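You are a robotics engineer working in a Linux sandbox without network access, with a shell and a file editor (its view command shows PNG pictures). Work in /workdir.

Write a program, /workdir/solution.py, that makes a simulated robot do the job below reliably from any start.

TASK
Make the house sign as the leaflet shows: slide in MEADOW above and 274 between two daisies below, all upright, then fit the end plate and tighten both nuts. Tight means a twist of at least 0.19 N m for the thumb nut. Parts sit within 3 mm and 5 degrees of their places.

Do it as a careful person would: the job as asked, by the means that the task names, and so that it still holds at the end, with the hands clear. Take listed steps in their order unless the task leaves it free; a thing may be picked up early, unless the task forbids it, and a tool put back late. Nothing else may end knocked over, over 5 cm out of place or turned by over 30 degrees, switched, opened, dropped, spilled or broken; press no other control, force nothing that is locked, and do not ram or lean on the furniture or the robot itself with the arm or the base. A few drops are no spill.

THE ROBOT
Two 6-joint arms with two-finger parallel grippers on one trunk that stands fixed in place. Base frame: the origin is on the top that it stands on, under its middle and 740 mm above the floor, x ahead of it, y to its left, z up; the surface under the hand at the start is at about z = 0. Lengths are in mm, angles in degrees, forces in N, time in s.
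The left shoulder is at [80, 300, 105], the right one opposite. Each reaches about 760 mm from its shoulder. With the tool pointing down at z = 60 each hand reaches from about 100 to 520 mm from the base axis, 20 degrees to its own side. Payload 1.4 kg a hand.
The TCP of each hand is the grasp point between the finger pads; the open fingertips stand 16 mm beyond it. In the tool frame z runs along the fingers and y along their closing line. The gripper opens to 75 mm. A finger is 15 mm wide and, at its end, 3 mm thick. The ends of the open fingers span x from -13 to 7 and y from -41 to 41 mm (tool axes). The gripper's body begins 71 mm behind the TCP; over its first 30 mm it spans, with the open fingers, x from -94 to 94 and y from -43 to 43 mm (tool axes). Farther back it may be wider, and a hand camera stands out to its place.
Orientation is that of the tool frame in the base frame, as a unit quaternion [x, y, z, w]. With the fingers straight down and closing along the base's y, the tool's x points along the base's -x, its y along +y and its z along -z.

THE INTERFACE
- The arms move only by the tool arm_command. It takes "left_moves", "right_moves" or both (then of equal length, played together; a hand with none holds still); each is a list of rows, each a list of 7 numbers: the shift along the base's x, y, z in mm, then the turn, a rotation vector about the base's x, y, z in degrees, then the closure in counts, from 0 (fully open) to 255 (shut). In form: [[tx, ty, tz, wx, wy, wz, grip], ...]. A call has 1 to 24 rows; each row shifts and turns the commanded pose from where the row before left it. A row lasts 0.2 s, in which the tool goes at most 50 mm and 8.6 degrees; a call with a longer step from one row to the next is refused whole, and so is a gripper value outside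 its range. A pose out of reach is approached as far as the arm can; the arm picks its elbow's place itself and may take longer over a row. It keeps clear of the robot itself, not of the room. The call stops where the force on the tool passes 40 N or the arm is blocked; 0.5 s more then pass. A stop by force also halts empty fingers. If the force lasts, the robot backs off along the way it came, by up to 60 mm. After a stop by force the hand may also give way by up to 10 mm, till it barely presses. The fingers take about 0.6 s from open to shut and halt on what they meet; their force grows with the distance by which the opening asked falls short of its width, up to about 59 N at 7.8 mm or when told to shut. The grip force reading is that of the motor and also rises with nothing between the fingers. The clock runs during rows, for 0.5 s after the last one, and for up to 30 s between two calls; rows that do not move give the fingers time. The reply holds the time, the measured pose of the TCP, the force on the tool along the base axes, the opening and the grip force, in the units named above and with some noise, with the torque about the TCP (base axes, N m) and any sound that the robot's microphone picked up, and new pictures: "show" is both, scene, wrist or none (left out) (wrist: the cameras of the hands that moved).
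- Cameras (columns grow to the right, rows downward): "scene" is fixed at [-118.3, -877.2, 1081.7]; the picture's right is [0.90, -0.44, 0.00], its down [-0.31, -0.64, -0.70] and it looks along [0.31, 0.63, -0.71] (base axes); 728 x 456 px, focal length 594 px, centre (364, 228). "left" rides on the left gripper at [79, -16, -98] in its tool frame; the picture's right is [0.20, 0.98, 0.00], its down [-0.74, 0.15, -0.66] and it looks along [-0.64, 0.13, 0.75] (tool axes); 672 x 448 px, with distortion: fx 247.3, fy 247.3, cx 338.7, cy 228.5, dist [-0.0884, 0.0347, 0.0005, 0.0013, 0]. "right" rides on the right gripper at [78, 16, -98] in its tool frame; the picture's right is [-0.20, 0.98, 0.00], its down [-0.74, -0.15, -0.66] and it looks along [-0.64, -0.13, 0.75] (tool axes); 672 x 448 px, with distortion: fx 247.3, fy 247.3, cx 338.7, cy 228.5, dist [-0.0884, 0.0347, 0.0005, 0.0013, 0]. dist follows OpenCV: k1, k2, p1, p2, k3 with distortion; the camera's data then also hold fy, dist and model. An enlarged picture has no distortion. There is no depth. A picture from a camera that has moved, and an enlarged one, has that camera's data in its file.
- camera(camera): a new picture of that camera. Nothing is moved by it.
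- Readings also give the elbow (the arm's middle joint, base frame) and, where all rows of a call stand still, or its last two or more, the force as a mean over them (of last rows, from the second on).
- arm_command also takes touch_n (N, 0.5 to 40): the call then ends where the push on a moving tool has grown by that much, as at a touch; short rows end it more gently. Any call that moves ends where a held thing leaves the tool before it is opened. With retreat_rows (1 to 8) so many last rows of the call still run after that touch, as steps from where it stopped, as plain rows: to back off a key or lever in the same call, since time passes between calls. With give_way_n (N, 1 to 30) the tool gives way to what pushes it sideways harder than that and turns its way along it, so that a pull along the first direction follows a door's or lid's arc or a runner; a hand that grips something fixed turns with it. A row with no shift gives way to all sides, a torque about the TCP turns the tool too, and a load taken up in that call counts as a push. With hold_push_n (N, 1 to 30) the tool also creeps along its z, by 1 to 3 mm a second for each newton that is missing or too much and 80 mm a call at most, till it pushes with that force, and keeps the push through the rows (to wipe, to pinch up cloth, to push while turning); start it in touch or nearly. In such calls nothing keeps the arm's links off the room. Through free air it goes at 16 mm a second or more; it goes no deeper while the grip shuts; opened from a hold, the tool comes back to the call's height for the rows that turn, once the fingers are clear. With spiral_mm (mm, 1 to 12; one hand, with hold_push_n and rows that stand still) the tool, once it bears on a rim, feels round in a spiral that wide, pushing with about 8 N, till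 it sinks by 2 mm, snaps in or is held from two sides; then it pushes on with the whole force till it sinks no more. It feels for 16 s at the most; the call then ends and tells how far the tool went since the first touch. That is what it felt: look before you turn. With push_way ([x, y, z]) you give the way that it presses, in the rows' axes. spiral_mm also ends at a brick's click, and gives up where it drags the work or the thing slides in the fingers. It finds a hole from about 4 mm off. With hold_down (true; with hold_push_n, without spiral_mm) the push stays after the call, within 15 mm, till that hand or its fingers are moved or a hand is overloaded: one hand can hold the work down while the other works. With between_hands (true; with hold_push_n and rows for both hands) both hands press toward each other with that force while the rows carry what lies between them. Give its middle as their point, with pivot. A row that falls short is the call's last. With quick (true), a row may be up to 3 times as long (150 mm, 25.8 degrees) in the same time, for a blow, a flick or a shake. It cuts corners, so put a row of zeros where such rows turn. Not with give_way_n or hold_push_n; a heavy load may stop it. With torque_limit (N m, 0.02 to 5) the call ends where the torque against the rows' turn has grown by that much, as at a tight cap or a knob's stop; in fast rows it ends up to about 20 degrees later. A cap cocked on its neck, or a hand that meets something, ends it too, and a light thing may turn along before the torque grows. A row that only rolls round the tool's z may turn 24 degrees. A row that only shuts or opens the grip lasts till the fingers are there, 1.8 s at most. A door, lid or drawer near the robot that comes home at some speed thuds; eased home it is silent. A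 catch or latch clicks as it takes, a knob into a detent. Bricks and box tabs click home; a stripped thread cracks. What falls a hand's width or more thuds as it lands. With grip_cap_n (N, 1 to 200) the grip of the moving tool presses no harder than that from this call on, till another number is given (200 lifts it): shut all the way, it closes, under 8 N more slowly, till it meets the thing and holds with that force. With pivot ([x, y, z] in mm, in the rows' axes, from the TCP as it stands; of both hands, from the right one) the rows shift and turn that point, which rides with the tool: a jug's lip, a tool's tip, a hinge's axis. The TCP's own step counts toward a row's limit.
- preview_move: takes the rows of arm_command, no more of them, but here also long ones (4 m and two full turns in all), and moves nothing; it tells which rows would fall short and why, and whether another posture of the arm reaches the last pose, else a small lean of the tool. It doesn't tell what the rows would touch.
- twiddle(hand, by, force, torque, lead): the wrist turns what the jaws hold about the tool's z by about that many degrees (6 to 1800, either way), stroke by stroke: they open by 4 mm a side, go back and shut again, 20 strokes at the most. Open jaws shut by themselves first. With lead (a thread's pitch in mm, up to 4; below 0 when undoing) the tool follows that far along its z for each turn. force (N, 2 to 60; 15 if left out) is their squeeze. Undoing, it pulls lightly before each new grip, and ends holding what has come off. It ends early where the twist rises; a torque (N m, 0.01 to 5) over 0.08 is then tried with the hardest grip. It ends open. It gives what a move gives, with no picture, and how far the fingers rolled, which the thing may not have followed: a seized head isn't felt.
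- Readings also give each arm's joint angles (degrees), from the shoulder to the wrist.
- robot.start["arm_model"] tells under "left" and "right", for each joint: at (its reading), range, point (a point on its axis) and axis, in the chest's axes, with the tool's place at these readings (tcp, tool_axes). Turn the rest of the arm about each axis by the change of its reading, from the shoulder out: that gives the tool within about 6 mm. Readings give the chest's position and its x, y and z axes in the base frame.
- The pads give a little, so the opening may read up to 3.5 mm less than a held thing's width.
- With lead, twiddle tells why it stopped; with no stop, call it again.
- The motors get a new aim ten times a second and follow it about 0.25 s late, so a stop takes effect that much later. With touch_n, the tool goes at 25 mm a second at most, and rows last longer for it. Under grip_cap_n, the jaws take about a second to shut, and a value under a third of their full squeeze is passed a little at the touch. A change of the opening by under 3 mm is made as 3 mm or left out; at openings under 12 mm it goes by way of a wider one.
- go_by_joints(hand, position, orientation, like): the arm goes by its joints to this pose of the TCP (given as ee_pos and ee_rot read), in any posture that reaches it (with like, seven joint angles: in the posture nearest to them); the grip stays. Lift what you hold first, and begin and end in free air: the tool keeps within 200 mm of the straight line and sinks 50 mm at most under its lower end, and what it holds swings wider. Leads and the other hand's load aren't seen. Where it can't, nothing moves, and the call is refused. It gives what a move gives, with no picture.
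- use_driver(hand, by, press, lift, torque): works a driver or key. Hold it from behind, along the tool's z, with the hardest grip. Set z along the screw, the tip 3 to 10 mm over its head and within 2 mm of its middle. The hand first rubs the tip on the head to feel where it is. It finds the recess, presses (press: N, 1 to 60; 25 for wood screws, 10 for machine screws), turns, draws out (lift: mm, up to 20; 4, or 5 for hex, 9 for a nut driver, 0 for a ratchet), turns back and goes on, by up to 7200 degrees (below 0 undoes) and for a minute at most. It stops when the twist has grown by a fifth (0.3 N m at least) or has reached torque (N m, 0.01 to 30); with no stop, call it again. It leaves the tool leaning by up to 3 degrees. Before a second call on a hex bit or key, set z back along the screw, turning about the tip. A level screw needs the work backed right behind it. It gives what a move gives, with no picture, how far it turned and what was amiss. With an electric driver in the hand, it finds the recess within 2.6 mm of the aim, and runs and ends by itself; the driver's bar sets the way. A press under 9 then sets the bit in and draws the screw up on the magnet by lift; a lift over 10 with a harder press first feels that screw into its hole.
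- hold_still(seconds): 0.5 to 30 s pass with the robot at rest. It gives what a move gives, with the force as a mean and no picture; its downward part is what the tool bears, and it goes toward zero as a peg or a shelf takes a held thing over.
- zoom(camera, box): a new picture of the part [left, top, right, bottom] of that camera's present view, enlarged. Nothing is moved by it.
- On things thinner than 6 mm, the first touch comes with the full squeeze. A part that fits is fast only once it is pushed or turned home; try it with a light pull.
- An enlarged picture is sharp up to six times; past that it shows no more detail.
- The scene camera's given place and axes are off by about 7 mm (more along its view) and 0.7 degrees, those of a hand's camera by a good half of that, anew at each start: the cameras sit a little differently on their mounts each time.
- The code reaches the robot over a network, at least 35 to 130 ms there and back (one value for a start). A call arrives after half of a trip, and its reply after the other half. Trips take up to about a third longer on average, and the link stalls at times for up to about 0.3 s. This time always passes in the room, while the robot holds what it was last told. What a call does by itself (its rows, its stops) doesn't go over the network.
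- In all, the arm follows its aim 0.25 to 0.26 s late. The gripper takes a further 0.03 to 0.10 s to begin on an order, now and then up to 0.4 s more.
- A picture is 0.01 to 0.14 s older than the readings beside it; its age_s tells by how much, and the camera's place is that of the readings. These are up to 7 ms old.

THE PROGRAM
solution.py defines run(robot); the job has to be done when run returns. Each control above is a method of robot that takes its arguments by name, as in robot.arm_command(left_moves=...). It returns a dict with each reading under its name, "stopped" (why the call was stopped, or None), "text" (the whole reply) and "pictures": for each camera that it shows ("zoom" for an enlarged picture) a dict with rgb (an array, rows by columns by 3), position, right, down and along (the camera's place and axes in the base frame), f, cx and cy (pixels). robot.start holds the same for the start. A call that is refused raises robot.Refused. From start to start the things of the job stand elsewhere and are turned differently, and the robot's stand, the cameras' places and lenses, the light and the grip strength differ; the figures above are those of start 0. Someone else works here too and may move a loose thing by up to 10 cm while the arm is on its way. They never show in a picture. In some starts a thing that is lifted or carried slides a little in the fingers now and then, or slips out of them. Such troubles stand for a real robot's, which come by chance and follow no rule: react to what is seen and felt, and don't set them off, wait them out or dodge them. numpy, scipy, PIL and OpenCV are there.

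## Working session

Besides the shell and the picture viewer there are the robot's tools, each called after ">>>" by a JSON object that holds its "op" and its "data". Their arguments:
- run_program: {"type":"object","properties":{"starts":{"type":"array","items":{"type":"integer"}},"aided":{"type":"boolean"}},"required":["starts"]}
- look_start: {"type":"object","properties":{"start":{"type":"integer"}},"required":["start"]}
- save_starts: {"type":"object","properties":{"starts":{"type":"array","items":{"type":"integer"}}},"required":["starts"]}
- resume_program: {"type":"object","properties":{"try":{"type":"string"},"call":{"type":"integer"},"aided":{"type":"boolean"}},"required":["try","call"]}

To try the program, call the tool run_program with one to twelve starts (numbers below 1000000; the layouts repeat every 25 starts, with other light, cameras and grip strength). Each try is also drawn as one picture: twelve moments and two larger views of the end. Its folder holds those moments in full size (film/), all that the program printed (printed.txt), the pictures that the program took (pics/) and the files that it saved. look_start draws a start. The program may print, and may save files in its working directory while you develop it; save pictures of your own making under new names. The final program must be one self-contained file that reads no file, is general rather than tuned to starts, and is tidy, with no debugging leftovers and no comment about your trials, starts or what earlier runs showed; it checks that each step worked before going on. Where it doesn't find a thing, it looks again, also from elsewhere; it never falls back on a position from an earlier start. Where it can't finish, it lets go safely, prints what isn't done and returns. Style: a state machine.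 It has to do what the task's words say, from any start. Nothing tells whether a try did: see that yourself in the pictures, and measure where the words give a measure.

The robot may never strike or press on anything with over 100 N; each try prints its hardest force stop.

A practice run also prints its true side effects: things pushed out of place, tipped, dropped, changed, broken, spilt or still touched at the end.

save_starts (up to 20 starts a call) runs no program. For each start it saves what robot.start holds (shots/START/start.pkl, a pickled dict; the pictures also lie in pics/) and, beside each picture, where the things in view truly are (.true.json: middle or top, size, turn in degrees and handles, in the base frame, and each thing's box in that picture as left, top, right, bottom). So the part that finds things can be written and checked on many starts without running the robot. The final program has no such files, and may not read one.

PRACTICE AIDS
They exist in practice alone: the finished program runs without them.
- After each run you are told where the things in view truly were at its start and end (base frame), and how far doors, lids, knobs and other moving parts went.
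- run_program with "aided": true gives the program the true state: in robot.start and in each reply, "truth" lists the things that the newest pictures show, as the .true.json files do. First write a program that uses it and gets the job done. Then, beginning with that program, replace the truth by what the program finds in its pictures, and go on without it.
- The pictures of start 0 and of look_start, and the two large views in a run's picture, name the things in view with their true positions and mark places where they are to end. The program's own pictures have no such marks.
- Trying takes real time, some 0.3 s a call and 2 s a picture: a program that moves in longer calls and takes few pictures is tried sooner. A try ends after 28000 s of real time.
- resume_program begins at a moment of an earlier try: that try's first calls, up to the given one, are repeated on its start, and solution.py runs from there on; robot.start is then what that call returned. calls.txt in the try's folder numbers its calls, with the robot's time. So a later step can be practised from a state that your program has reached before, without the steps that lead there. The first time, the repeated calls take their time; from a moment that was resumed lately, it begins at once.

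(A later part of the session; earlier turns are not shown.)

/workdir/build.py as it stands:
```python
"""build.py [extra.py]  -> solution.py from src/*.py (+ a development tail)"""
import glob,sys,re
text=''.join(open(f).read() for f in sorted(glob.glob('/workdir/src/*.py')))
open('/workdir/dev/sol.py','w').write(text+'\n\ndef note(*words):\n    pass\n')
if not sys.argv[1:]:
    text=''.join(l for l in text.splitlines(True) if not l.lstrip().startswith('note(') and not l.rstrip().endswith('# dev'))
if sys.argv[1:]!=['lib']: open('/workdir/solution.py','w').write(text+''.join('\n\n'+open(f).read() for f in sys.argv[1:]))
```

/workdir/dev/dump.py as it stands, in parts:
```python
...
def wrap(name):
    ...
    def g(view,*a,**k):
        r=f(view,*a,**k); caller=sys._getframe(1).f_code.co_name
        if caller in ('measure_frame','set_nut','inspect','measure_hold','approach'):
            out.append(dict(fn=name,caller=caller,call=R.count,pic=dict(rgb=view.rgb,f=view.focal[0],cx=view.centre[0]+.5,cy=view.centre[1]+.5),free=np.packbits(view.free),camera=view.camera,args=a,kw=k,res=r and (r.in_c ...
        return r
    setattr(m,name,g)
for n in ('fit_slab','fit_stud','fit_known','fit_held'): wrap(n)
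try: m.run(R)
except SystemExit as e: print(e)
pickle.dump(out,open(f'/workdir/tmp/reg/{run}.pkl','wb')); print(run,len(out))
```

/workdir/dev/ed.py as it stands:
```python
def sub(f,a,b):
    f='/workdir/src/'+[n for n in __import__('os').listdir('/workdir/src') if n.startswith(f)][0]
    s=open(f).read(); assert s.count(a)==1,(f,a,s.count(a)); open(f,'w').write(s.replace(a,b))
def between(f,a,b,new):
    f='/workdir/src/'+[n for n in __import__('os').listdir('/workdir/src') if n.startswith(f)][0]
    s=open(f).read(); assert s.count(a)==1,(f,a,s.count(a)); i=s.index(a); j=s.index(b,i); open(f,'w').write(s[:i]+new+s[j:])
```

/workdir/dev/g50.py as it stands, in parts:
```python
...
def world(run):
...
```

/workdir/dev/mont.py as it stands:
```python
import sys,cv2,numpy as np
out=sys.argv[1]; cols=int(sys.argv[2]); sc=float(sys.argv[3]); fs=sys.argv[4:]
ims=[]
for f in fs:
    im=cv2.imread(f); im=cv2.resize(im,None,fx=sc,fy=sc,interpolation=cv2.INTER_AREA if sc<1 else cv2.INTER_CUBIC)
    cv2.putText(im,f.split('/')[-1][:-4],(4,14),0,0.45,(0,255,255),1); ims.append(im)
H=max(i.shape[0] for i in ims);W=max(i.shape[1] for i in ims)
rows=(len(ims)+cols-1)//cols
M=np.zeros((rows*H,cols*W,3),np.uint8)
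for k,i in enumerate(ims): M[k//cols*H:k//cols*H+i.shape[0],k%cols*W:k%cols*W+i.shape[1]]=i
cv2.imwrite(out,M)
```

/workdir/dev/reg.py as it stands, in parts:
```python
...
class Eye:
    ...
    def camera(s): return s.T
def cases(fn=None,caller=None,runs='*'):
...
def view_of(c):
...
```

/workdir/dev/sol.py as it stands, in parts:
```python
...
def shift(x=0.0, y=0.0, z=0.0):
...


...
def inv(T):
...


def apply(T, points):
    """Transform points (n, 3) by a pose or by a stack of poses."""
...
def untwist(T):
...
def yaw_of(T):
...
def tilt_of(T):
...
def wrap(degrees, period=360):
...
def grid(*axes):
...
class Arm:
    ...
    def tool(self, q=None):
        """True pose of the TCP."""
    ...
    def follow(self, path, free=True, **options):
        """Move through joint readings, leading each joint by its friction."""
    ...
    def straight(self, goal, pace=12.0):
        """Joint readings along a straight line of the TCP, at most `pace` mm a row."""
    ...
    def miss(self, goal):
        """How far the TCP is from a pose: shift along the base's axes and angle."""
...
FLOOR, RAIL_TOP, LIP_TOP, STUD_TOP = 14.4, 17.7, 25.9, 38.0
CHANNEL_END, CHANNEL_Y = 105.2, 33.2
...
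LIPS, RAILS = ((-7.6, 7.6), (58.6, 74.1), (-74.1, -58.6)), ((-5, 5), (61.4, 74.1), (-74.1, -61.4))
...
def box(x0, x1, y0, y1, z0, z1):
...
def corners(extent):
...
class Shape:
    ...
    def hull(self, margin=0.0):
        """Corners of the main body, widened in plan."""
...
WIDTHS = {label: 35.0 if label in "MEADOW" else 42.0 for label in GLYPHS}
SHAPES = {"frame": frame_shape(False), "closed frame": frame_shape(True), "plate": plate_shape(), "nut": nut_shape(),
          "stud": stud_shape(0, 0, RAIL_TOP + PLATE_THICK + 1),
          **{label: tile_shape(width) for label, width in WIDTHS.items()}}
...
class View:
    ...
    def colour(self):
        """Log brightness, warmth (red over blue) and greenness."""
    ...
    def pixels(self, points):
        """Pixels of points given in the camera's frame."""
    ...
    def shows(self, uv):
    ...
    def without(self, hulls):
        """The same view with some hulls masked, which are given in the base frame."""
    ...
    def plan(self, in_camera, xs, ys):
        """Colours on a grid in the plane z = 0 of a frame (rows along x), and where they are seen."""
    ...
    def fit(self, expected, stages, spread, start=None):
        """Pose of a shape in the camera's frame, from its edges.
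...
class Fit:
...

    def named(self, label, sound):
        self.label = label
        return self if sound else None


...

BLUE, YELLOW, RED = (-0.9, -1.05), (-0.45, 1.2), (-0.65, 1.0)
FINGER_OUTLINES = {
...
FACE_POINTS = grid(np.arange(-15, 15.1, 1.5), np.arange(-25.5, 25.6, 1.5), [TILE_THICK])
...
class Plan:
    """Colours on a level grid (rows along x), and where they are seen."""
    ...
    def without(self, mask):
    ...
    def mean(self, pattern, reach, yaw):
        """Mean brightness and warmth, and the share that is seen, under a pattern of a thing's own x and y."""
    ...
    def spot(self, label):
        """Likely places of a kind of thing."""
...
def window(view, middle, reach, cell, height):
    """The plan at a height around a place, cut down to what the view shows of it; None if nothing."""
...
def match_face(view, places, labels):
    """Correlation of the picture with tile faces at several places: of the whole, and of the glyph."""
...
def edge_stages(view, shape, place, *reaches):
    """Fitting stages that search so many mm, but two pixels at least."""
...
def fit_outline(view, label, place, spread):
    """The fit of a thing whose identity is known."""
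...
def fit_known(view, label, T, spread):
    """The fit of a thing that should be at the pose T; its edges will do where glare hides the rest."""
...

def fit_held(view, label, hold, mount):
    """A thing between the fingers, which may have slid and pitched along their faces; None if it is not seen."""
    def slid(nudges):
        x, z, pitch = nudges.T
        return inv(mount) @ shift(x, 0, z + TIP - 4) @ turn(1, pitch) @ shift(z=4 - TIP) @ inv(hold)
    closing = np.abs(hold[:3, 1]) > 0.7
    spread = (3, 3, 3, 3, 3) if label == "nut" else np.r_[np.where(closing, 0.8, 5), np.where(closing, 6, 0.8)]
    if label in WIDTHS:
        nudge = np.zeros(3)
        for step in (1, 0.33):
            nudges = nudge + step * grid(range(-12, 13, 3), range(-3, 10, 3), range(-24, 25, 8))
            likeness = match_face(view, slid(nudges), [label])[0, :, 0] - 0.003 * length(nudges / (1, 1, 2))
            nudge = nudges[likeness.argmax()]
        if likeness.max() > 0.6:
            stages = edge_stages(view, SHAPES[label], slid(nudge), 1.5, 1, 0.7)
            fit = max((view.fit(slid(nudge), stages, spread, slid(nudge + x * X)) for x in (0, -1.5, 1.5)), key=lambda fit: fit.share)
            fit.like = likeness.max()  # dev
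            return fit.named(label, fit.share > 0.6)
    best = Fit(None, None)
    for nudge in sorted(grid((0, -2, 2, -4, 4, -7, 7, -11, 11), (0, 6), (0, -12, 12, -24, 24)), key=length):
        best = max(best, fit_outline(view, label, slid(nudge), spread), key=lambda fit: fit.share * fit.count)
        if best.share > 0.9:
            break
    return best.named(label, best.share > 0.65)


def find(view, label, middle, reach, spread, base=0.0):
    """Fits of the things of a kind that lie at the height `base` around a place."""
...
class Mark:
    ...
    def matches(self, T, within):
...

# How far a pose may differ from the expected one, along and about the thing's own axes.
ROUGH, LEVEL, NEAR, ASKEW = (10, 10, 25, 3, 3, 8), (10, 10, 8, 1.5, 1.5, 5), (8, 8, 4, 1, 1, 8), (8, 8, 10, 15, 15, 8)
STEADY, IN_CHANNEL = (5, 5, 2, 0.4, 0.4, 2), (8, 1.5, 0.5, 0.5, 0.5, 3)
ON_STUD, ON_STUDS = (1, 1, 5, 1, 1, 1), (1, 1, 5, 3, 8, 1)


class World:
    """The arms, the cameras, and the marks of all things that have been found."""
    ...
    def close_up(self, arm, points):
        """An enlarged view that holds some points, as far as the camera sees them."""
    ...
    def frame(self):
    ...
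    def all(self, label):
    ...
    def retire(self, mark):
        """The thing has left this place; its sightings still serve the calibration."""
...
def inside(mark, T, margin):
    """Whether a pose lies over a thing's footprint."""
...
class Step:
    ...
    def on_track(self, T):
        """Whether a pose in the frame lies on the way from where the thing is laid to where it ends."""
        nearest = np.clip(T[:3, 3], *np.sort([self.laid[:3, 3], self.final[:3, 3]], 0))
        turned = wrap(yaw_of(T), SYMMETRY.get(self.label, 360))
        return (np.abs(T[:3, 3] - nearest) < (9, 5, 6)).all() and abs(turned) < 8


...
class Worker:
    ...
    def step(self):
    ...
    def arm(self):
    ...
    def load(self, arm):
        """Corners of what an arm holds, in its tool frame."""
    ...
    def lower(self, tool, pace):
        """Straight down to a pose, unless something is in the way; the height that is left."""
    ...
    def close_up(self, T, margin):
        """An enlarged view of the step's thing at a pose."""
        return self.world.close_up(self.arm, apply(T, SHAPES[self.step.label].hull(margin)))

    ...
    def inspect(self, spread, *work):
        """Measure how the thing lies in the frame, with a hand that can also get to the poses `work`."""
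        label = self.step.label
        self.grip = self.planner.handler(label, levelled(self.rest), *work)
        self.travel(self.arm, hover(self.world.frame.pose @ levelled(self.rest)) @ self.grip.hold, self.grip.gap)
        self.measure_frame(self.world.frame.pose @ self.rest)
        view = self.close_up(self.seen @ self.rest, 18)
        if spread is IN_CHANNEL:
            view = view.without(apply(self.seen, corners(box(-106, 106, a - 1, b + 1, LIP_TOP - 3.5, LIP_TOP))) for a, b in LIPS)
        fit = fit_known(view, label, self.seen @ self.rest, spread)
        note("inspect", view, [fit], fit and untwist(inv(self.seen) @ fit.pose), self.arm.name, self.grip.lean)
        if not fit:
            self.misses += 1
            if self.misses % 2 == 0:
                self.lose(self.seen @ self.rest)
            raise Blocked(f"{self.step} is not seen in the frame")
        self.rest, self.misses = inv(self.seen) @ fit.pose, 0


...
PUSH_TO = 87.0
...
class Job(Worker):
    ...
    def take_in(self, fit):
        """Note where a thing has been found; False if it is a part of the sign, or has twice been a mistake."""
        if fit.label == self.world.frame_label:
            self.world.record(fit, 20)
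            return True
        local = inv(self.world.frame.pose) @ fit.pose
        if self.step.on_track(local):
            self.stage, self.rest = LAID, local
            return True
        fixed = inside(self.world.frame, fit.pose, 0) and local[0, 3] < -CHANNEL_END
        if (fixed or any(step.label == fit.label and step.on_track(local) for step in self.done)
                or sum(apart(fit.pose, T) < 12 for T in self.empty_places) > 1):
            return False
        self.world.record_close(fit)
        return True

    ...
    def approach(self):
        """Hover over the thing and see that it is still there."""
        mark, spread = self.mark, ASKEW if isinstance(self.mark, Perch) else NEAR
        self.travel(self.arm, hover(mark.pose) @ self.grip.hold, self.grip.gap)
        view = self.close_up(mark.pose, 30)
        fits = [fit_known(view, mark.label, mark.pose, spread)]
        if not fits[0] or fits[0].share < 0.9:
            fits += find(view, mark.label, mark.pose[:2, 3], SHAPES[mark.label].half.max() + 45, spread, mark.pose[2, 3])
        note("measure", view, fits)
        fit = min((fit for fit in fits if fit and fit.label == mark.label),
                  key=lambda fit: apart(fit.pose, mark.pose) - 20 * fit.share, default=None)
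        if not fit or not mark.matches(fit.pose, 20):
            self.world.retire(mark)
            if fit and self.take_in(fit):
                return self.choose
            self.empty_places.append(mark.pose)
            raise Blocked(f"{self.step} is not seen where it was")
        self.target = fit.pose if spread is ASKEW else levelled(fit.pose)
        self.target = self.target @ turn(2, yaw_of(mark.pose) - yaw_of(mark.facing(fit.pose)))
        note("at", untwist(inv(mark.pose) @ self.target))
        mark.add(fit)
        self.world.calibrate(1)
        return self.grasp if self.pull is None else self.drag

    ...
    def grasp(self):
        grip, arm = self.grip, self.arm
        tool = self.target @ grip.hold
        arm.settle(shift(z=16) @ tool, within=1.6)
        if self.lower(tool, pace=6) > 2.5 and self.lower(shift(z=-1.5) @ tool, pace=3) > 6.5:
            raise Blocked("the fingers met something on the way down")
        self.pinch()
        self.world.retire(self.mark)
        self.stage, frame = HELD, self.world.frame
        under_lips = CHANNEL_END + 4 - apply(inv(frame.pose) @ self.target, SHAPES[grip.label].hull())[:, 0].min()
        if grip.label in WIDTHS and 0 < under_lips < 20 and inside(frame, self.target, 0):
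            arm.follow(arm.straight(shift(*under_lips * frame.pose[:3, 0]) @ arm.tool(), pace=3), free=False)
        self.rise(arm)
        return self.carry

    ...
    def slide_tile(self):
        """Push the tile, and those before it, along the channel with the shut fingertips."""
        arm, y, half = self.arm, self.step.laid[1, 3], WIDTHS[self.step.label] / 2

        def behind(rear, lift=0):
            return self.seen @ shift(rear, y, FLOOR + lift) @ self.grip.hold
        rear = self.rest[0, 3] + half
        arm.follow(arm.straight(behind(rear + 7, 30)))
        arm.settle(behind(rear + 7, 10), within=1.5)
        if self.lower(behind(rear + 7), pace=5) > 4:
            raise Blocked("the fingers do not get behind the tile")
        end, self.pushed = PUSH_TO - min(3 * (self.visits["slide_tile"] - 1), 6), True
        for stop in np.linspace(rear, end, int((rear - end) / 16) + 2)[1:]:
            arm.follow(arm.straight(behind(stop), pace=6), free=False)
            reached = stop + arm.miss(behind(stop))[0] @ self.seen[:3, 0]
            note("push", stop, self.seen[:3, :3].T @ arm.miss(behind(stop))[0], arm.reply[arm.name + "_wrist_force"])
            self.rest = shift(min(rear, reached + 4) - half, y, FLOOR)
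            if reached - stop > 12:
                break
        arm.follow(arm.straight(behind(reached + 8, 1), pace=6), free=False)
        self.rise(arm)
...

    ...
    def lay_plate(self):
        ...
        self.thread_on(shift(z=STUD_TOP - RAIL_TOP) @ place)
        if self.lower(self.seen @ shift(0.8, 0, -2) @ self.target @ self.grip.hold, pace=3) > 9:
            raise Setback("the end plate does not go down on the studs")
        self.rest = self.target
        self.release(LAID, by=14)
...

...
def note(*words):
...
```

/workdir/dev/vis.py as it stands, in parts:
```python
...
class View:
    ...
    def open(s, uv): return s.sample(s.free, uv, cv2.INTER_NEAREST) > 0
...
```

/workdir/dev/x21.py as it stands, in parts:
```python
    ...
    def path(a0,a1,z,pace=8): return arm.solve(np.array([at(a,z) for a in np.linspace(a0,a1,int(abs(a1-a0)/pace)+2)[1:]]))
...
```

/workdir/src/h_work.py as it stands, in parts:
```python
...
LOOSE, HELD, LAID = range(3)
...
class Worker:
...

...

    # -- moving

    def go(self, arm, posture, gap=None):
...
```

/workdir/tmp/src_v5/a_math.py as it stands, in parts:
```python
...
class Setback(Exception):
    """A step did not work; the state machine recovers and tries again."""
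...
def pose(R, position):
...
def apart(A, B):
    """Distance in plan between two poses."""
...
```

```bash
cd /workdir/dev
sed -e "s/if caller in ('measure_frame','set_nut','inspect','measure_hold','approach')/if caller in ('look_around',)/" -e "s/for n in (.*): wrap(n)/wrap('find')/" -e "s/res=r and (r.in_camera,r.share,r.count)/res=[(x.in_camera,x.share,x.count) for x in r]/" -e "s#tmp/reg/{run}.pkl#tmp/find_{run}.pkl#" dump.py > dump_find.py; nohup python dump_find.py 031_start26 > ../tmp/dump_find26.txt 2>&1 &
cd /workdir/dev; sed -n '300,420p' ../runs/031_start26/log.txt | cut -c1-150 | awk 'NF>2' | head -20
cat > h6.py <<'E'
from reg import *
for c in cases('fit_known','inspect','03*'):
    label,T,spread=c['args']
    if label in WIDTHS and tuple(spread)==IN_CHANNEL:
        v=view_of(c); p=inv(v.camera)@T
        if c['res'] is None:
            xs=np.arange(-10,40,2.); pl=p@shift(xs)
            w,g=match_face(v,pl,[label])[:,:,0]
            f=fit_outline(v,label,p,spread)
            print(c['run'],c['call'],label,'best',xs[w.argmax()],w.max().round(2),xs[g.argmax()],g.max().round(2),'outline',round(f.share,2),f.count, 'seen',v.shows(v.pixels(apply(pl,FACE_POINTS))).mean().round(2))
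            q=pl[w.argmax()]
            f=v.fit(q,edge_stages(v,SHAPES[label],q,2,1.5,1,1),spread); print('   ',round(f.share,2),f.count,untwist(inv(p)@f.in_camera), match_face(v,f.in_camera[None],[label]).ravel())
E
python h6.py
```

```text
around v214 0.95/531 frame [282.3 285.6  -0.5]
-- choose daisy #545 1003s
-- carry daisy #545 1003s
to False [ 275. -100.    0.] -60.00
-- put_down daisy #547 1013s
hold v215 0.99/93 [-0.  -0.  -0.  -0.   0.1 -0.2]
lowered [-1.6 -0.1  3.9] 0.41 [-0.5, -1.6, 5.7]
-- choose daisy #553 1019s
grip left 42.00 0 0.18 [ 273.3 -100.2    0. ]
-- approach daisy #553 1021s
measure v216 0.98/139
at [ 0.8 -3.4 -0.7  0.   0.  -0.1]
-- grasp daisy #557 1027s
lowered [ 0.   1.4 -0.1] 0.22 [-0.3, 0.6, 4.0]
gap 40.70 42.00
-- carry daisy #563 1031s
to True [130.9 -33.2  14.4] 0.00
-- lay_tile daisy #564 1033s
hold v217 1.00/91 [ 0.2  0.6 -0.2  0.6 -0.1  0.2]
frame v218 0.99/505 [ 0.6  0.1  0.7  0.1 -0.1  0.2]
031_start10 182 A best -2.0 0.97 -2.0 0.96 outline 0.67 47 seen 0.8
    0.67 47 [-1.8 -0.6 -0.1  0.   0.   0.2] [1. 1.]
031_start10 185 A best -10.0 0.0 -10.0 0.0 outline 0.77 48 seen 0.57
    0.39 24 [-9.5 -0.9  0.   0.   0.   0. ] [0.6 0. ]
031_start9 309 W best 22.0 0.93 22.0 0.95 outline 0.31 21 seen 0.87
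    1.0 89 [22.1  0.4 -0.4  0.1  0.  -0.1] [0.9 1. ]
031_start9 313 W best 22.0 0.92 22.0 0.96 outline 0.42 33 seen 0.93
    0.99 98 [22.   0.6 -0.5 -0.2  0.  -0.4] [0.9 1. ]
```

```bash
cd /workdir; cp -r src tmp/src_v6; cat > tmp/e1.py <<'E'
import sys; sys.path.insert(0,'/workdir/dev')
from ed import *
sub('e','''def fit_held(view''','''def fit_in_channel(view, label, T):
    """A tile under the lips, at the pose T or left behind on its way there; its face shows where."""
    places = inv(view.camera) @ T @ shift(np.arange(-12, 61, 1.5))
    likeness = match_face(view, places, [label])[0, :, 0]
    found = likeness.max() > 0.75
    place = places[likeness.argmax()] if found else inv(view.camera) @ T
    fit = fit_outline(view, label, place, IN_CHANNEL)
    return fit.named(label, fit.share > 0.8 and fit.count > 40 or found and fit.count > 20 and apart(fit.in_camera, place) < 3)


def fit_held(view''')
sub('h','''        view = self.close_up(self.seen @ self.rest, 18)
        if spread is IN_CHANNEL:
            view = view.without(apply(self.seen, corners(box(-106, 106, a - 1, b + 1, LIP_TOP - 3.5, LIP_TOP))) for a, b in LIPS)
        fit = fit_known(view, label, self.seen @ self.rest, spread)
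''','''        view = self.close_up(self.seen @ np.array([self.rest, self.step.laid]), 15)
        if spread is IN_CHANNEL:
            view = view.without(apply(self.seen, corners(box(-106, 106, a - 1, b + 1, LIP_TOP - 3.5, LIP_TOP))) for a, b in LIPS)
            fit = fit_in_channel(view, label, self.seen @ self.rest)
        else:
            fit = fit_known(view, label, self.seen @ self.rest, spread)
''')
sub('h','''        """An enlarged view of the step's thing at a pose."""
        return self.world.close_up(self.arm, apply(T, SHAPES[self.step.label].hull(margin)))''','''        """An enlarged view of the step's thing at a pose, or at several."""
        return self.world.close_up(self.arm, apply(T, SHAPES[self.step.label].hull(margin)).reshape(-1, 3))''')
between('i','''        end, self.pushed = PUSH_TO''','''        arm.follow(arm.straight(behind(reached''','''        end, sink, self.pushed = PUSH_TO - min(3 * (self.visits["slide_tile"] - 1), 6), 0, True
        for stop in np.linspace(rear, end, int((rear - end) / 16) + 2):
            arm.follow(arm.straight(behind(stop, -sink), pace=6), free=False)
            lag, _, height = arm.miss(behind(stop))[0] @ self.seen[:3, :3]
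            note("push", stop, self.seen[:3, :3].T @ arm.miss(behind(stop))[0], arm.reply[arm.name + "_wrist_force"], sink)
            reached, sink = stop + lag, np.clip(sink + height - 0.5, 0, 4)
            self.rest = shift(min(rear, reached + 4) - half, y, FLOOR)
            if lag > 12:
                break
''')
sub('i','''        if self.lower(self.seen @ shift(0.8, 0, -2) @ self.target @ self.grip.hold, pace=3) > 9:
            raise Setback("the end plate does not go down on the studs")
''','''        for off_lips in (1.2, 3.5):
            height = self.lower(self.seen @ shift(off_lips, 0, -2) @ self.target @ self.grip.hold, pace=3)
            if height < 5:
                break
        if height > 8.5:
            raise Setback("the end plate does not go down on the studs")
''')
E
python tmp/e1.py; cat src/a_math.py | sed -n '1,107p'; cat tmp/dump_find26.txt
```

```text
"""Assemble the house sign: MEADOW above, daisy-2-7-4-daisy below, end plate, two thumb nuts.

Lengths are in mm and angles in degrees; poses are 4x4 matrices. A thing's own frame has its origin
in the middle of its underside and z upward. The job runs as a state machine (class Job).
"""
import collections
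import contextlib
import copy
import functools
import itertools

import cv2
import numpy as np
from scipy import ndimage
from scipy.spatial.transform import Rotation

X, Y, Z = np.eye(3)


class Setback(Exception):
    """A step did not work; the state machine recovers and tries again."""


class Blocked(Setback):
    """A pose is of no use: the arm can't get there, or its camera can't see from there."""


class Resisted(Setback):
    """A turn has ended at its torque limit."""


# ---------------------------------------------------------------- poses

def turn(axis, degrees):
    """Rotation about the x (0), y (1) or z (2) axis; takes arrays of angles."""
    angle = np.radians(degrees)
    T = np.tile(np.eye(4), np.shape(angle) + (1, 1))
    i, j = (axis + 1) % 3, (axis + 2) % 3
    T[..., i, i] = T[..., j, j] = np.cos(angle)
    T[..., j, i] = np.sin(angle)
    T[..., i, j] = -np.sin(angle)
    return T


def shift(x=0.0, y=0.0, z=0.0):
    offset = np.stack(np.broadcast_arrays(x, y, z), -1)
    T = np.tile(np.eye(4), offset.shape[:-1] + (1, 1))
    T[..., :3, 3] = offset
    return T


def pose(R, position):
    T = np.eye(4)
    T[:3, :3], T[:3, 3] = R, position
    return T


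def flat(x, y, yaw, z=0.0):
    return shift(x, y, z) @ turn(2, yaw)


def inv(T):
    return np.linalg.inv(T)


def apply(T, points):
    """Transform points (n, 3) by a pose or by a stack of poses."""
    points = np.asarray(points, float)
    origin = T[..., :3, 3] if T.ndim == 2 else T[..., None, :3, 3]
    return points @ np.swapaxes(T[..., :3, :3], -1, -2) + origin


def twist(x):
    return pose(Rotation.from_rotvec(x[3:], degrees=True).as_matrix(), x[:3])


def untwist(T):
    return np.r_[T[:3, 3], Rotation.from_matrix(T[:3, :3]).as_rotvec(degrees=True)]


def yaw_of(T):
    return np.degrees(np.arctan2(T[..., 1, 0], T[..., 0, 0]))


def tilt_of(T):
    return np.degrees(np.arccos(np.clip(T[..., 2, 2], -1, 1)))


def levelled(T):
    return flat(T[0, 3], T[1, 3], yaw_of(T), T[2, 3])


def wrap(degrees, period=360):
    return (degrees + period / 2) % period - period / 2


def length(v):
    return np.linalg.norm(v, axis=-1)


def apart(A, B):
    """Distance in plan between two poses."""
    return length(A[..., :2, 3] - B[..., :2, 3])


def grid(*axes):
    return np.array(list(itertools.product(*axes)), float)
```

```bash
cd /workdir; cat > tmp/e2.py <<'E'
import sys; sys.path.insert(0,'/workdir/dev')
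from ed import *
sub('g','''(9, 5, 6)).all() and abs(turned) < 8''','''(9, 5, 6)).all() and abs(turned) < 8 and tilt_of(T) < 9''')
sub('d','''    def named(self, label, sound):''','''    def raise_to(self, height):
        """The distance is what one picture tells least: bring the thing nearer if it seems to lie under a height."""
        low = min(self.pose[2, 3] - height, 0)
        self.in_camera = shift(*self.in_camera[:3, 3] * low / (self.eye.camera()[2, 3] - self.pose[2, 3])) @ self.in_camera

    def named(self, label, sound):''')
sub('i','''        local = inv(self.world.frame.pose) @ fit.pose
        if self.step.on_track(local):''','''        if inside(self.world.frame, fit.pose, -15):
            fit.raise_to(FLOOR)
        local = inv(self.world.frame.pose) @ fit.pose
        if self.step.on_track(local):''')
sub('i','''        if not fit or not mark.matches(fit.pose, 20):
            self.world.retire(mark)''','''        if not fit or not mark.matches(fit.pose, 20) or self.under_lips(fit.pose) > 12:
            self.world.retire(mark)''')
sub('i','''        self.stage, frame = HELD, self.world.frame
        under_lips = CHANNEL_END + 4 - apply(inv(frame.pose) @ self.target, SHAPES[grip.label].hull())[:, 0].min()
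        if grip.label in WIDTHS and 0 < under_lips < 20 and inside(frame, self.target, 0):
            arm.follow(arm.straight(shift(*under_lips * frame.pose[:3, 0]) @ arm.tool(), pace=3), free=False)
''','''        self.stage, back = HELD, self.under_lips(self.target) + 4
        if back > 0:
            arm.follow(arm.straight(shift(*back * self.world.frame.pose[:3, 0]) @ arm.tool(), pace=3), free=False)
''')
sub('h','''    # -- moving
''','''    def under_lips(self, T):
        """How far the step's thing at a pose reaches under the lips, if it is a tile in the mouth of its channel."""
        local = inv(self.world.frame.pose) @ T
        corners = apply(local, SHAPES[self.step.label].hull())
        front = corners[corners[:, 0] < local[0, 3]]
        in_line = abs(local[1, 3] - self.step.laid[1, 3]) < 8 and front[:, 2].max() < LIP_TOP + 2
        return CHANNEL_END - front[:, 0].min() if self.step.label in WIDTHS and in_line and abs(local[0, 3]) < 160 else -np.inf

    # -- moving
''')
E
python tmp/e2.py; sed -i 's/        corners = apply(local, SHAPES\[self.step.label\].hull())/        hull = apply(local, SHAPES[self.step.label].hull())/; s/front = corners\[corners\[:, 0\] < local\[0, 3\]\]/front = hull[hull[:, 0] < local[0, 3]]/' src/h_work.py; python build.py lib; cd dev; cat > h7.py <<'E'
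from reg import *
import collections
n=0
for c in cases('fit_known','inspect','0[23]*'):
    label,T,spread=c['args']
    if label in WIDTHS and tuple(spread)==IN_CHANNEL:
        v=view_of(c); p=inv(v.camera)@T; n+=1
        f=fit_in_channel(v,label,T)
        d=None if not (f and c['res']) else untwist(inv(c['res'][0])@f.in_camera)
        if d is None or np.abs(d[:3]).max()>0.4: print(c['run'],c['call'],label,f and (round(f.share,2),f.count,untwist(inv(p)@f.in_camera)),c['res'] and c['res'][1:],d)
print(n)
E
python h7.py; cat ../tmp/dump_find26.txt
```

```text
022_start0 107 M (np.float64(1.0), np.int64(80), array([-2.3,  0.3, -0.5, -0. , -0.1,  0.1])) (np.float64(1.0), np.int64(80)) [-0.2  0.6 -0.3 -0.1 -0.1 -0.2]
022_start0 159 E (np.float64(1.0), np.int64(80), array([-0.7,  0.3, -0.5, -0. , -0.1,  0. ])) (np.float64(1.0), np.int64(80)) [-0.2  0.5 -0.2 -0.  -0.1 -0.1]
022_start0 196 A (np.float64(1.0), np.int64(78), array([-0.8, -0.4, -0.4, -0. , -0.1, -0. ])) (np.float64(1.0), np.int64(78)) [-0.2  0.4 -0.  -0.  -0.  -0.1]
022_start0 282 O (np.float64(0.83), np.int64(65), array([ 1. ,  0. , -0.3, -0. , -0. ,  0.3])) (np.float64(1.0), np.int64(80)) [ 0.1  0.4  0.  -0.   0.1 -0.2]
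022_start0 381 2 (np.float64(0.91), np.int64(75), array([-0.4,  0.4, -0.3,  0. , -0.2,  0.3])) (np.float64(1.0), np.int64(84)) [-0.3  0.4  0.1  0.1 -0.   0.1]
022_start0 618 7 (np.float64(0.9), np.int64(74), array([-0.4, -0.5, -0.3,  0. , -0.2,  0.3])) (np.float64(0.9879518072289156), np.int64(82)) [-0.3  0.4  0.1  0.1 -0.   0.1]
022_start0 652 4 (np.float64(0.9), np.int64(75), array([ 0.3,  0.2, -0.3,  0. , -0.2,  0.6])) (np.float64(1.0), np.int64(83)) [-0.2  0.4  0.1  0.1 -0.1  0.1]
022_start0 694 daisy (np.float64(0.94), np.int64(77), array([ 0.7,  0.3, -0.4,  0. , -0.2,  0.3])) (np.float64(1.0), np.int64(84)) [-0.2  0.4  0.   0.1 -0.1  0.1]
022_start18 115 M (np.float64(1.0), np.int64(78), array([-4. ,  0.5, -0.7, -0. ,  0.2, -0.8])) (np.float64(1.0), np.int64(78)) [ 0.1  1.  -0.6 -0.   0.1  0.1]
022_start18 202 A (np.float64(1.0), np.int64(77), array([-0.6,  0.3, -0.7, -0. , -0.2, -1.6])) (np.float64(0.9743589743589743), np.int64(76)) [-0.2  0.9 -0.5 -0.  -0.2 -0. ]
022_start18 237 D (np.float64(0.97), np.int64(76), array([-0.8,  0.2, -0.4, -0. ,  0.2, -0.5])) (np.float64(1.0), np.int64(78)) [ 0.1  0.4 -0.  -0.   0.1  0.5]
022_start18 267 O (np.float64(1.0), np.int64(78), array([ 0.7,  0.6, -0.6, -0. , -0.2, -0.8])) (np.float64(1.0), np.int64(78)) [-0.1  0.8 -0.4 -0.  -0.1  0. ]
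022_start18 352 daisy (np.float64(0.99), np.int64(82), array([-1. , -0.1, -0.7, -0. ,  0.2, -0.7])) (np.float64(1.0), np.int64(84)) [ 0.1  0.6 -0.3 -0.1  0.1  0. ]
022_start2 100 M (np.float64(0.99), np.int64(77), array([-3.6, -0.1, -0.6,  0. ,  0.1, -0.3])) (np.float64(1.0), np.int64(78)) [ 0.1  0.9 -0.7 -0.   0.1  0.1]
022_start2 148 E (np.float64(1.0), np.int64(80), array([-1. ,  0.4, -0.4,  0.1, -0.2, -0.5])) (np.float64(1.0), np.int64(80)) [-0.3  0.5 -0.1  0.  -0.   0. ]
022_start2 180 A (np.float64(1.0), np.int64(79), array([-0.1,  0.3, -0.4,  0. , -0.1, -0.7])) (np.float64(1.0), np.int64(79)) [-0.3  0.4 -0.   0.  -0.   0. ]
022_start2 217 D (np.float64(0.96), np.int64(77), array([-0.5,  0.3, -0.5, -0. ,  0.2, -0.6])) (np.float64(1.0), np.int64(80)) [ 0.1  0.6 -0.3 -0.   0.2  0.4]
022_start2 300 W (np.float64(0.84), np.int64(66), array([ 0.8, -0.2,  0. ,  0. , -0. , -0.6])) (np.float64(0.9873417721518988), np.int64(78)) [-0.2 -2.   0.3 -0.  -0.1  0.1]
022_start2 367 2 (np.float64(1.0), np.int64(83), array([-1.9,  0.4, -0.2,  0.1,  0.1, -0.5])) (np.float64(0.9880952380952381), np.int64(83)) [-0.3  0.1  0.4  0.1  0.   0.1]
022_start5 103 M (np.float64(0.95), np.int64(73), array([-1.8,  2. , -0.4,  0. ,  0.2, -0. ])) (np.float64(0.987012987012987), np.int64(76)) [ 0.1  0.8 -0.4 -0.1  0.1  0.1]
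024_start0 92 M (np.float64(0.99), np.int64(79), array([-0.3,  0.8, -0.4,  0. , -0.2,  0.1])) (np.float64(1.0), np.int64(78)) [-0.1  0.4  0.   0.1 -0.   0.1]
024_start0 344 2 (np.float64(1.0), np.int64(82), array([-1.6,  0.1, -0.6, -0. , -0.2,  0.4])) (np.float64(1.0), np.int64(83)) [-0.2  0.1 -0.6 -0.  -0.2  0.1]
024_start0 575 7 (np.float64(1.0), np.int64(84), array([ 0.3, -0.3, -0.6, -0. , -0.2,  0.3])) (np.float64(1.0), np.int64(82)) [-0.2  0.1 -0.7 -0.1 -0.2  0. ]
024_start0 607 4 (np.float64(0.94), np.int64(79), array([ 0.3, -0.6, -0.4,  0.1, -0.2,  0.2])) (np.float64(1.0), np.int64(83)) [-0.2  0.4 -0.   0.1 -0.1  0.1]
024_start0 653 daisy (np.float64(0.99), np.int64(82), array([ 0.7, -0.1, -0.6, -0.1, -0.2,  0.2])) (np.float64(1.0), np.int64(82)) [-0.2  0.1 -0.6 -0.1 -0.2  0. ]
024_start12 75 M (np.float64(1.0), np.int64(78), array([-1.9,  0.1, -0.6, -0. ,  0.2,  0. ])) (np.float64(1.0), np.int64(80)) [ 0.1  0.2 -0.5  0.   0.2 -0.1]
024_start12 145 E (np.float64(0.82), np.int64(66), array([-1.8, -0.4, -0.1,  0. ,  0. ,  0.6])) (np.float64(1.0), np.int64(78)) [-0.2  0.5  0.3  0.  -0.1  0. ]
024_start12 340 A (np.float64(0.96), np.int64(75), array([-2. ,  0.3, -0.4,  0. ,  0.2, -0.3])) (np.float64(1.0), np.int64(80)) [ 0.1  0.4  0.1  0.   0.1 -0.5]
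024_start12 383 D (np.float64(0.92), np.int64(72), array([-2.2, -0.7, -0.1, -0. ,  0. , -0. ])) (np.float64(1.0), np.int64(78)) [-0.2  0.5  0.3 -0.  -0.1  0. ]
024_start12 464 O (np.float64(0.99), np.int64(78), array([-2.1, -0.4, -0.1, -0. ,  0. ,  0.4])) (np.float64(0.9873417721518988), np.int64(78)) [-0.2  0.5  0.3 -0.  -0.1 -0. ]
024_start12 512 W (np.float64(0.62), np.int64(48), array([ 0.2, -0.5, -0.1,  0. ,  0.1,  0.1])) (np.float64(0.9873417721518988), np.int64(78)) [ 0.3  0.5  0.3 -0.  -0.1  0. ]
024_start12 542 daisy (np.float64(1.0), np.int64(82), array([-2.8,  0.6, -0.6, -0.1,  0.2, -0.1])) (np.float64(1.0), np.int64(84)) [ 0.1  0.1 -0.7 -0.   0.2 -0. ]
024_start12 575 2 (np.float64(0.99), np.int64(81), array([-1.6,  0.4, -0.8, -0. ,  0.2,  0.3])) (np.float64(1.0), np.int64(84)) [ 0.1  0.1 -0.7 -0.   0.2 -0.1]
024_start5 163 E (np.float64(0.99), np.int64(77), array([ 0.2, -0.8, -0.2,  0.1,  0. , -0.2])) (np.float64(0.9487179487179487), np.int64(74)) [-0.4 -2.8  0.1  0.1  0.1  0.4]
024_start5 279 O (np.float64(0.99), np.int64(79), array([ 0.7,  0.1, -0.1,  0.1, -0. , -0.3])) (np.float64(0.9743589743589743), np.int64(76)) [-0.4 -2.   0.2  0.1  0.2  0.5]
024_start5 311 W (np.float64(1.0), np.int64(80), array([ 1.4,  0.1, -0. ,  0.1, -0. ,  0. ])) (np.float64(0.9875), np.int64(79)) [-0.4  0.1  0.5  0.1  0.2  0.3]
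024_start5 342 daisy None (np.float64(0.9518072289156626), np.int64(79)) None
024_start5 388 2 (np.float64(0.94), np.int64(79), array([-0.1,  0.1,  0.1,  0.1,  0.1, -0.2])) (np.float64(1.0), np.int64(82)) [-0.4 -2.3  0.5  0.   0.3  0.1]
024_start5 433 7 (np.float64(0.94), np.int64(79), array([ 0.2,  0.1,  0.1,  0.1,  0.1, -0.3])) (np.float64(0.9879518072289156), np.int64(82)) [-0.4 -2.1  0.5  0.   0.3  0.1]
024_start5 484 4 (np.float64(0.7), np.int64(59), array([ 1.1,  0.1, -0.1,  0. ,  0. , -0.3])) (np.float64(1.0), np.int64(84)) [-0.3  0.   0.5  0.   0.2  0.1]
024_start5 521 daisy (np.float64(0.65), np.int64(55), array([ 1.1,  0.6, -0.1,  0. ,  0. ,  0.2])) (np.float64(1.0), np.int64(84)) [-0.3  0.1  0.4  0.   0.2  0.3]
027_start3 413 2 (np.float64(1.0), np.int64(82), array([-2.7,  0.3, -0.7, -0. ,  0.2,  0.1])) (np.float64(0.9512195121951219), np.int64(78)) [ 0.3 -0.3 -0.9 -0.   0.3 -0.1]
027_start3 572 daisy (np.float64(1.0), np.int64(83), array([-0.3, -0.6, -0.5,  0. ,  0.2,  0.1])) (np.float64(0.975609756097561), np.int64(80)) [ 0.2 -0.2 -0.6  0.   0.2  0. ]
029_start1 107 M (np.float64(0.63), np.int64(42), array([ 0.8, -0.3, -0.1, -0. , -0.1, -0.1])) None None
029_start6 403 2 (np.float64(1.0), np.int64(84), array([-1.4, -0.1, -0.7, -0. , -0.2,  0.3])) (np.float64(0.9761904761904762), np.int64(82)) [ 0.2 -0.4 -1.  -0.  -0.3  0.1]
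031_start10 182 A (np.float64(0.67), np.int64(47), array([-1.8, -0.6, -0. ,  0. ,  0. ,  0.2])) None None
031_start10 185 A None None None
031_start10 242 D (np.float64(0.74), np.int64(48), array([-1.9,  0.4, -0. , -0. ,  0. ,  1. ])) (np.float64(1.0), np.int64(66)) [ 0.7 -0.  -0.1 -0.   0.   0.1]
031_start9 309 W (np.float64(1.0), np.int64(89), array([22.1,  0.4, -0.4,  0.1,  0. , -0.1])) None None
031_start9 313 W (np.float64(0.92), np.int64(91), array([21.9,  0.5, -0.4, -0.3, -0. , -0.4])) None None
156
```

```bash
cd /workdir; cat > tmp/e3.py <<'E'
import sys; sys.path.insert(0,'/workdir/dev')
from ed import *
between('e','''    found = likeness.max() > 0.75''','''def fit_held''','''    if likeness.max() < 0.75:
        return fit_known(view, label, T, IN_CHANNEL)
    place = places[likeness.argmax()]
    fit = view.fit(place, edge_stages(view, SHAPES[label], place, 2, 1.5, 1, 1), IN_CHANNEL)
    return fit.named(label, fit.count > 20 and apart(fit.in_camera, place) < 3)


''')
sub('f','''# How far a pose may differ from the expected one, along and about the thing's own axes.
ROUGH, LEVEL, NEAR, ASKEW = (10, 10, 25, 3, 3, 8), (10, 10, 8, 1.5, 1.5, 5), (8, 8, 4, 1, 1, 8), (8, 8, 10, 15, 15, 8)
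STEADY, IN_CHANNEL = (5, 5, 2, 0.4, 0.4, 2), (8, 1.5, 0.5, 0.5, 0.5, 3)
ON_STUD, ON_STUDS = (1, 1, 5, 1, 1, 1), (1, 1, 5, 3, 8, 1)


''','')
sub('e','''BLUE, YELLOW, RED =''','''# How far a pose may differ from the expected one, along and about the thing's own axes.
ROUGH, LEVEL, NEAR, ASKEW = (10, 10, 25, 3, 3, 8), (10, 10, 8, 1.5, 1.5, 5), (8, 8, 4, 1, 1, 8), (8, 8, 10, 15, 15, 8)
STEADY, IN_CHANNEL = (5, 5, 2, 0.4, 0.4, 2), (8, 1.5, 0.5, 0.5, 0.5, 3)
ON_STUD, ON_STUDS = (1, 1, 5, 1, 1, 1), (1, 1, 5, 3, 8, 1)

BLUE, YELLOW, RED =''')
E
python tmp/e3.py; python build.py lib; cd dev; sed -i 's/np.abs(d\[:3\]).max()>0.4/abs(d[0])>0.45/' h7.py; python h7.py | sed 's/np.float64//g;s/np.int64//g'; cat ../tmp/dump_find26.txt
```

```text
029_start1 107 M ((0.71), (48), array([ 0.8, -0.2, -0.2, -0. , -0.1, -0.2])) None None
031_start10 182 A ((0.67), (47), array([-1.8, -0.6, -0.1,  0. ,  0. ,  0.2])) None None
031_start10 185 A None None None
031_start9 309 W ((1.0), (89), array([22.1,  0.4, -0.4,  0.1,  0. , -0.1])) None None
031_start9 313 W ((0.99), (98), array([22. ,  0.6, -0.5, -0.2,  0. , -0.4])) None None
156
```

```bash
cd /workdir/dev; for i in $(seq 1 50); do [ -s ../tmp/dump_find26.txt ] && break; sleep 10; done; cat ../tmp/dump_find26.txt; D=../runs/031_start26/dbg; python mont.py ../tmp/m.png 4 0.55 $D/v054* $D/v059* $D/v064* $D/v069* $D/v074* $D/v079* $D/v084* $D/v089* $D/v094* $D/v099* $D/v104* $D/v214*; grep -n "frame" ../runs/031_start26/*.txt | grep -v "log.txt" | head -5 | cut -c1-250
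```

```text
The sign is assembled and both nuts are tight.
031_start26 161
```

View /workdir/tmp/m.png

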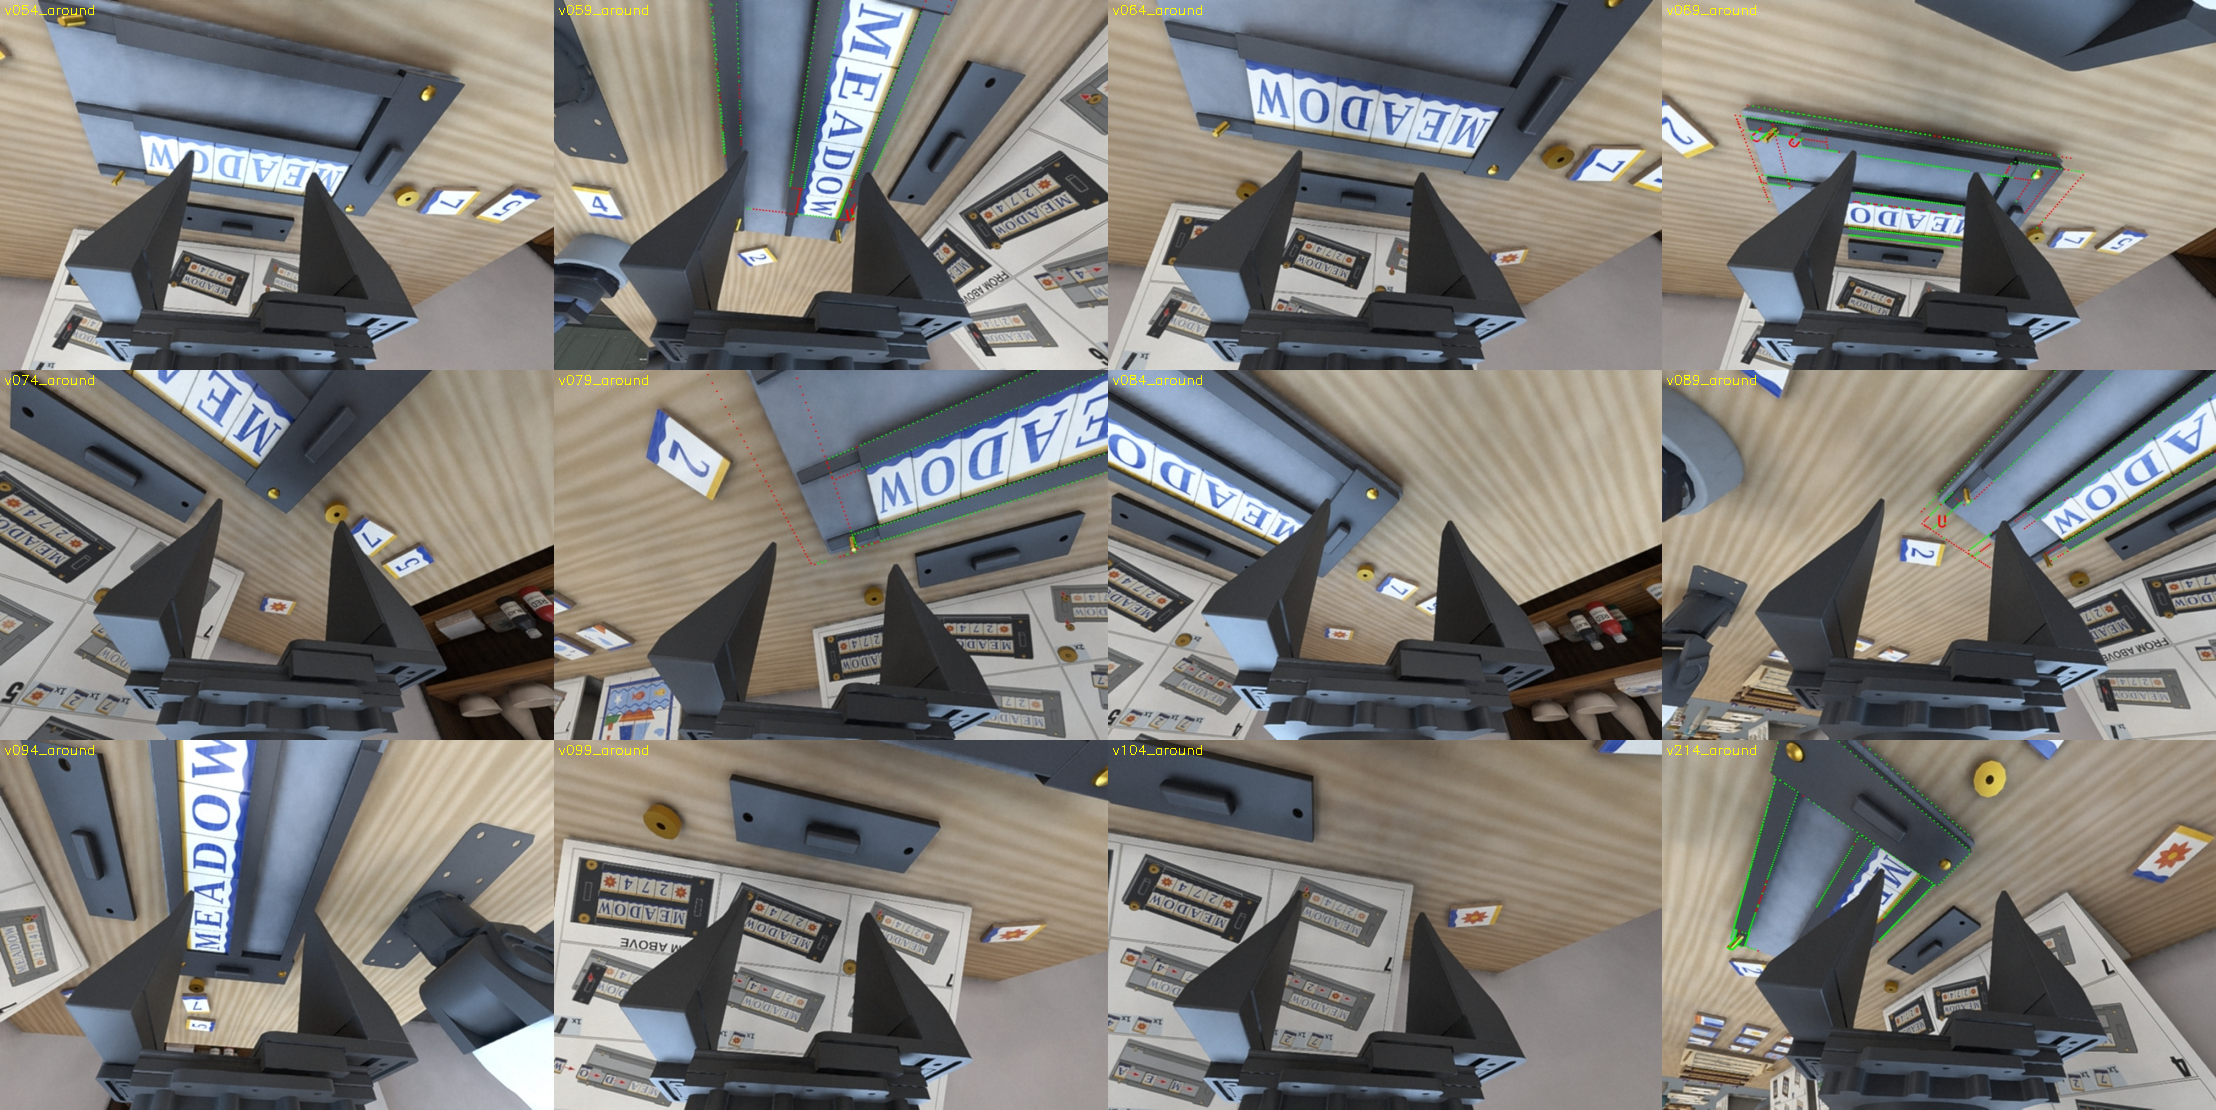

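```bash
cd /workdir/dev; cat > h8.py <<'E'
from reg import *
import time
C=pickle.load(open('../tmp/find_031_start26.pkl','rb'))
T=C[-1]['camera']@C[-1]['res'][0][0]; print(T[:3,3],yaw_of(T))
print('old',C[0]['args'][1])
for i,c in enumerate(C):
    label,middle,reach,spread,base=c['args']
    if reach<100: continue
    v=view_of(c)
    vis=v.shows(v.pixels(apply(inv(v.camera)@T,grid(range(-150,151,20),range(-70,71,20),[14])))[None]).mean()
    if vis<0.3: continue
    t=time.time(); plan=window(v,middle,reach,3.0,8)
    out=[]
    for rel in (0,1):
        if rel: plan=Plan(plan.colour-(0,np.percentile(plan.colour[plan.seen,1],75),0),plan.seen,plan.xs,plan.ys)
        pl=plan.spot(label)
        out.append([tuple(untwist(inv(T)@p)[[0,1,5]].round().astype(int).tolist()) for p in pl if abs(wrap(yaw_of(p)-yaw_of(T)))<90][:2])
    fits=find(v,label,middle,reach,spread,base)
    print(i,round(vis,2),out,[(round(float(f.share),2),untwist(inv(T)@f.pose)[[0,1,5]].round()) for f in fits],round(time.time()-t,1))
E
python h8.py
```

```text
[282.3 285.6  -0.5] -87.90053238543351
old [282.5 284.5]
0 0.9 [[(-34, -21, -37), (110, 54, 73)], [(90, 76, 88), (88, 13, -87)]] [] 5.4
5 0.73 [[(11, -14, -17), (91, 16, -87)], [(11, -23, 3), (-51, 0, 3)]] [(0.71, array([-49.,   0.,  -0.]))] 5.9
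10 0.77 [[(-91, 86, 88), (-16, 20, 3)], [(-19, 14, 3), (-54, -32, -22)]] [] 6.0
15 0.63 [[(-10, 84, 88), (-23, -5, -2)], [(-11, 72, 88), (-23, -5, -2)]] [(0.77, array([ 8., -2., -0.])), (0.71, array([-23.,  -1.,  -0.]))] 5.9
25 0.48 [[(16, 13, -2), (48, 225, 23)], [(10, 19, -7), (36, 142, 73)]] [(0.73, array([  24.,   -0., -180.]))] 5.6
30 0.55 [[(-37, -8, -2), (-127, -5, -2)], [(-37, -8, -2), (47, 73, 83)]] [] 5.0
35 0.52 [[(36, -8, 3), (105, -4, 3)], [(294, -185, 88), (39, -8, 3)]] [(0.71, array([36.,  0., -0.]))] 5.3
40 0.75 [[(-43, -21, -2), (-98, 20, -72)], [(39, 75, 88), (-22, -22, -2)]] [] 5.3
65 0.37 [[(145, 16, 43), (53, -46, 33)], [(59, -37, 38), (100, 24, 78)]] [] 5.4
150 0.62 [[(13, -26, 3), (70, -25, -2)], [(-3, 278, 88), (13, -26, 3)]] [] 5.5
155 0.82 [[(16, -88, -87), (92, 11, 68)], [(92, 11, 68), (107, -79, -82)]] [] 3.0
160 0.6 [[(0, 2, -2), (40, 45, -67)], [(0, 2, -2), (43, -30, -2)]] [(0.95, array([-0., -0., -0.]))] 4.8
```

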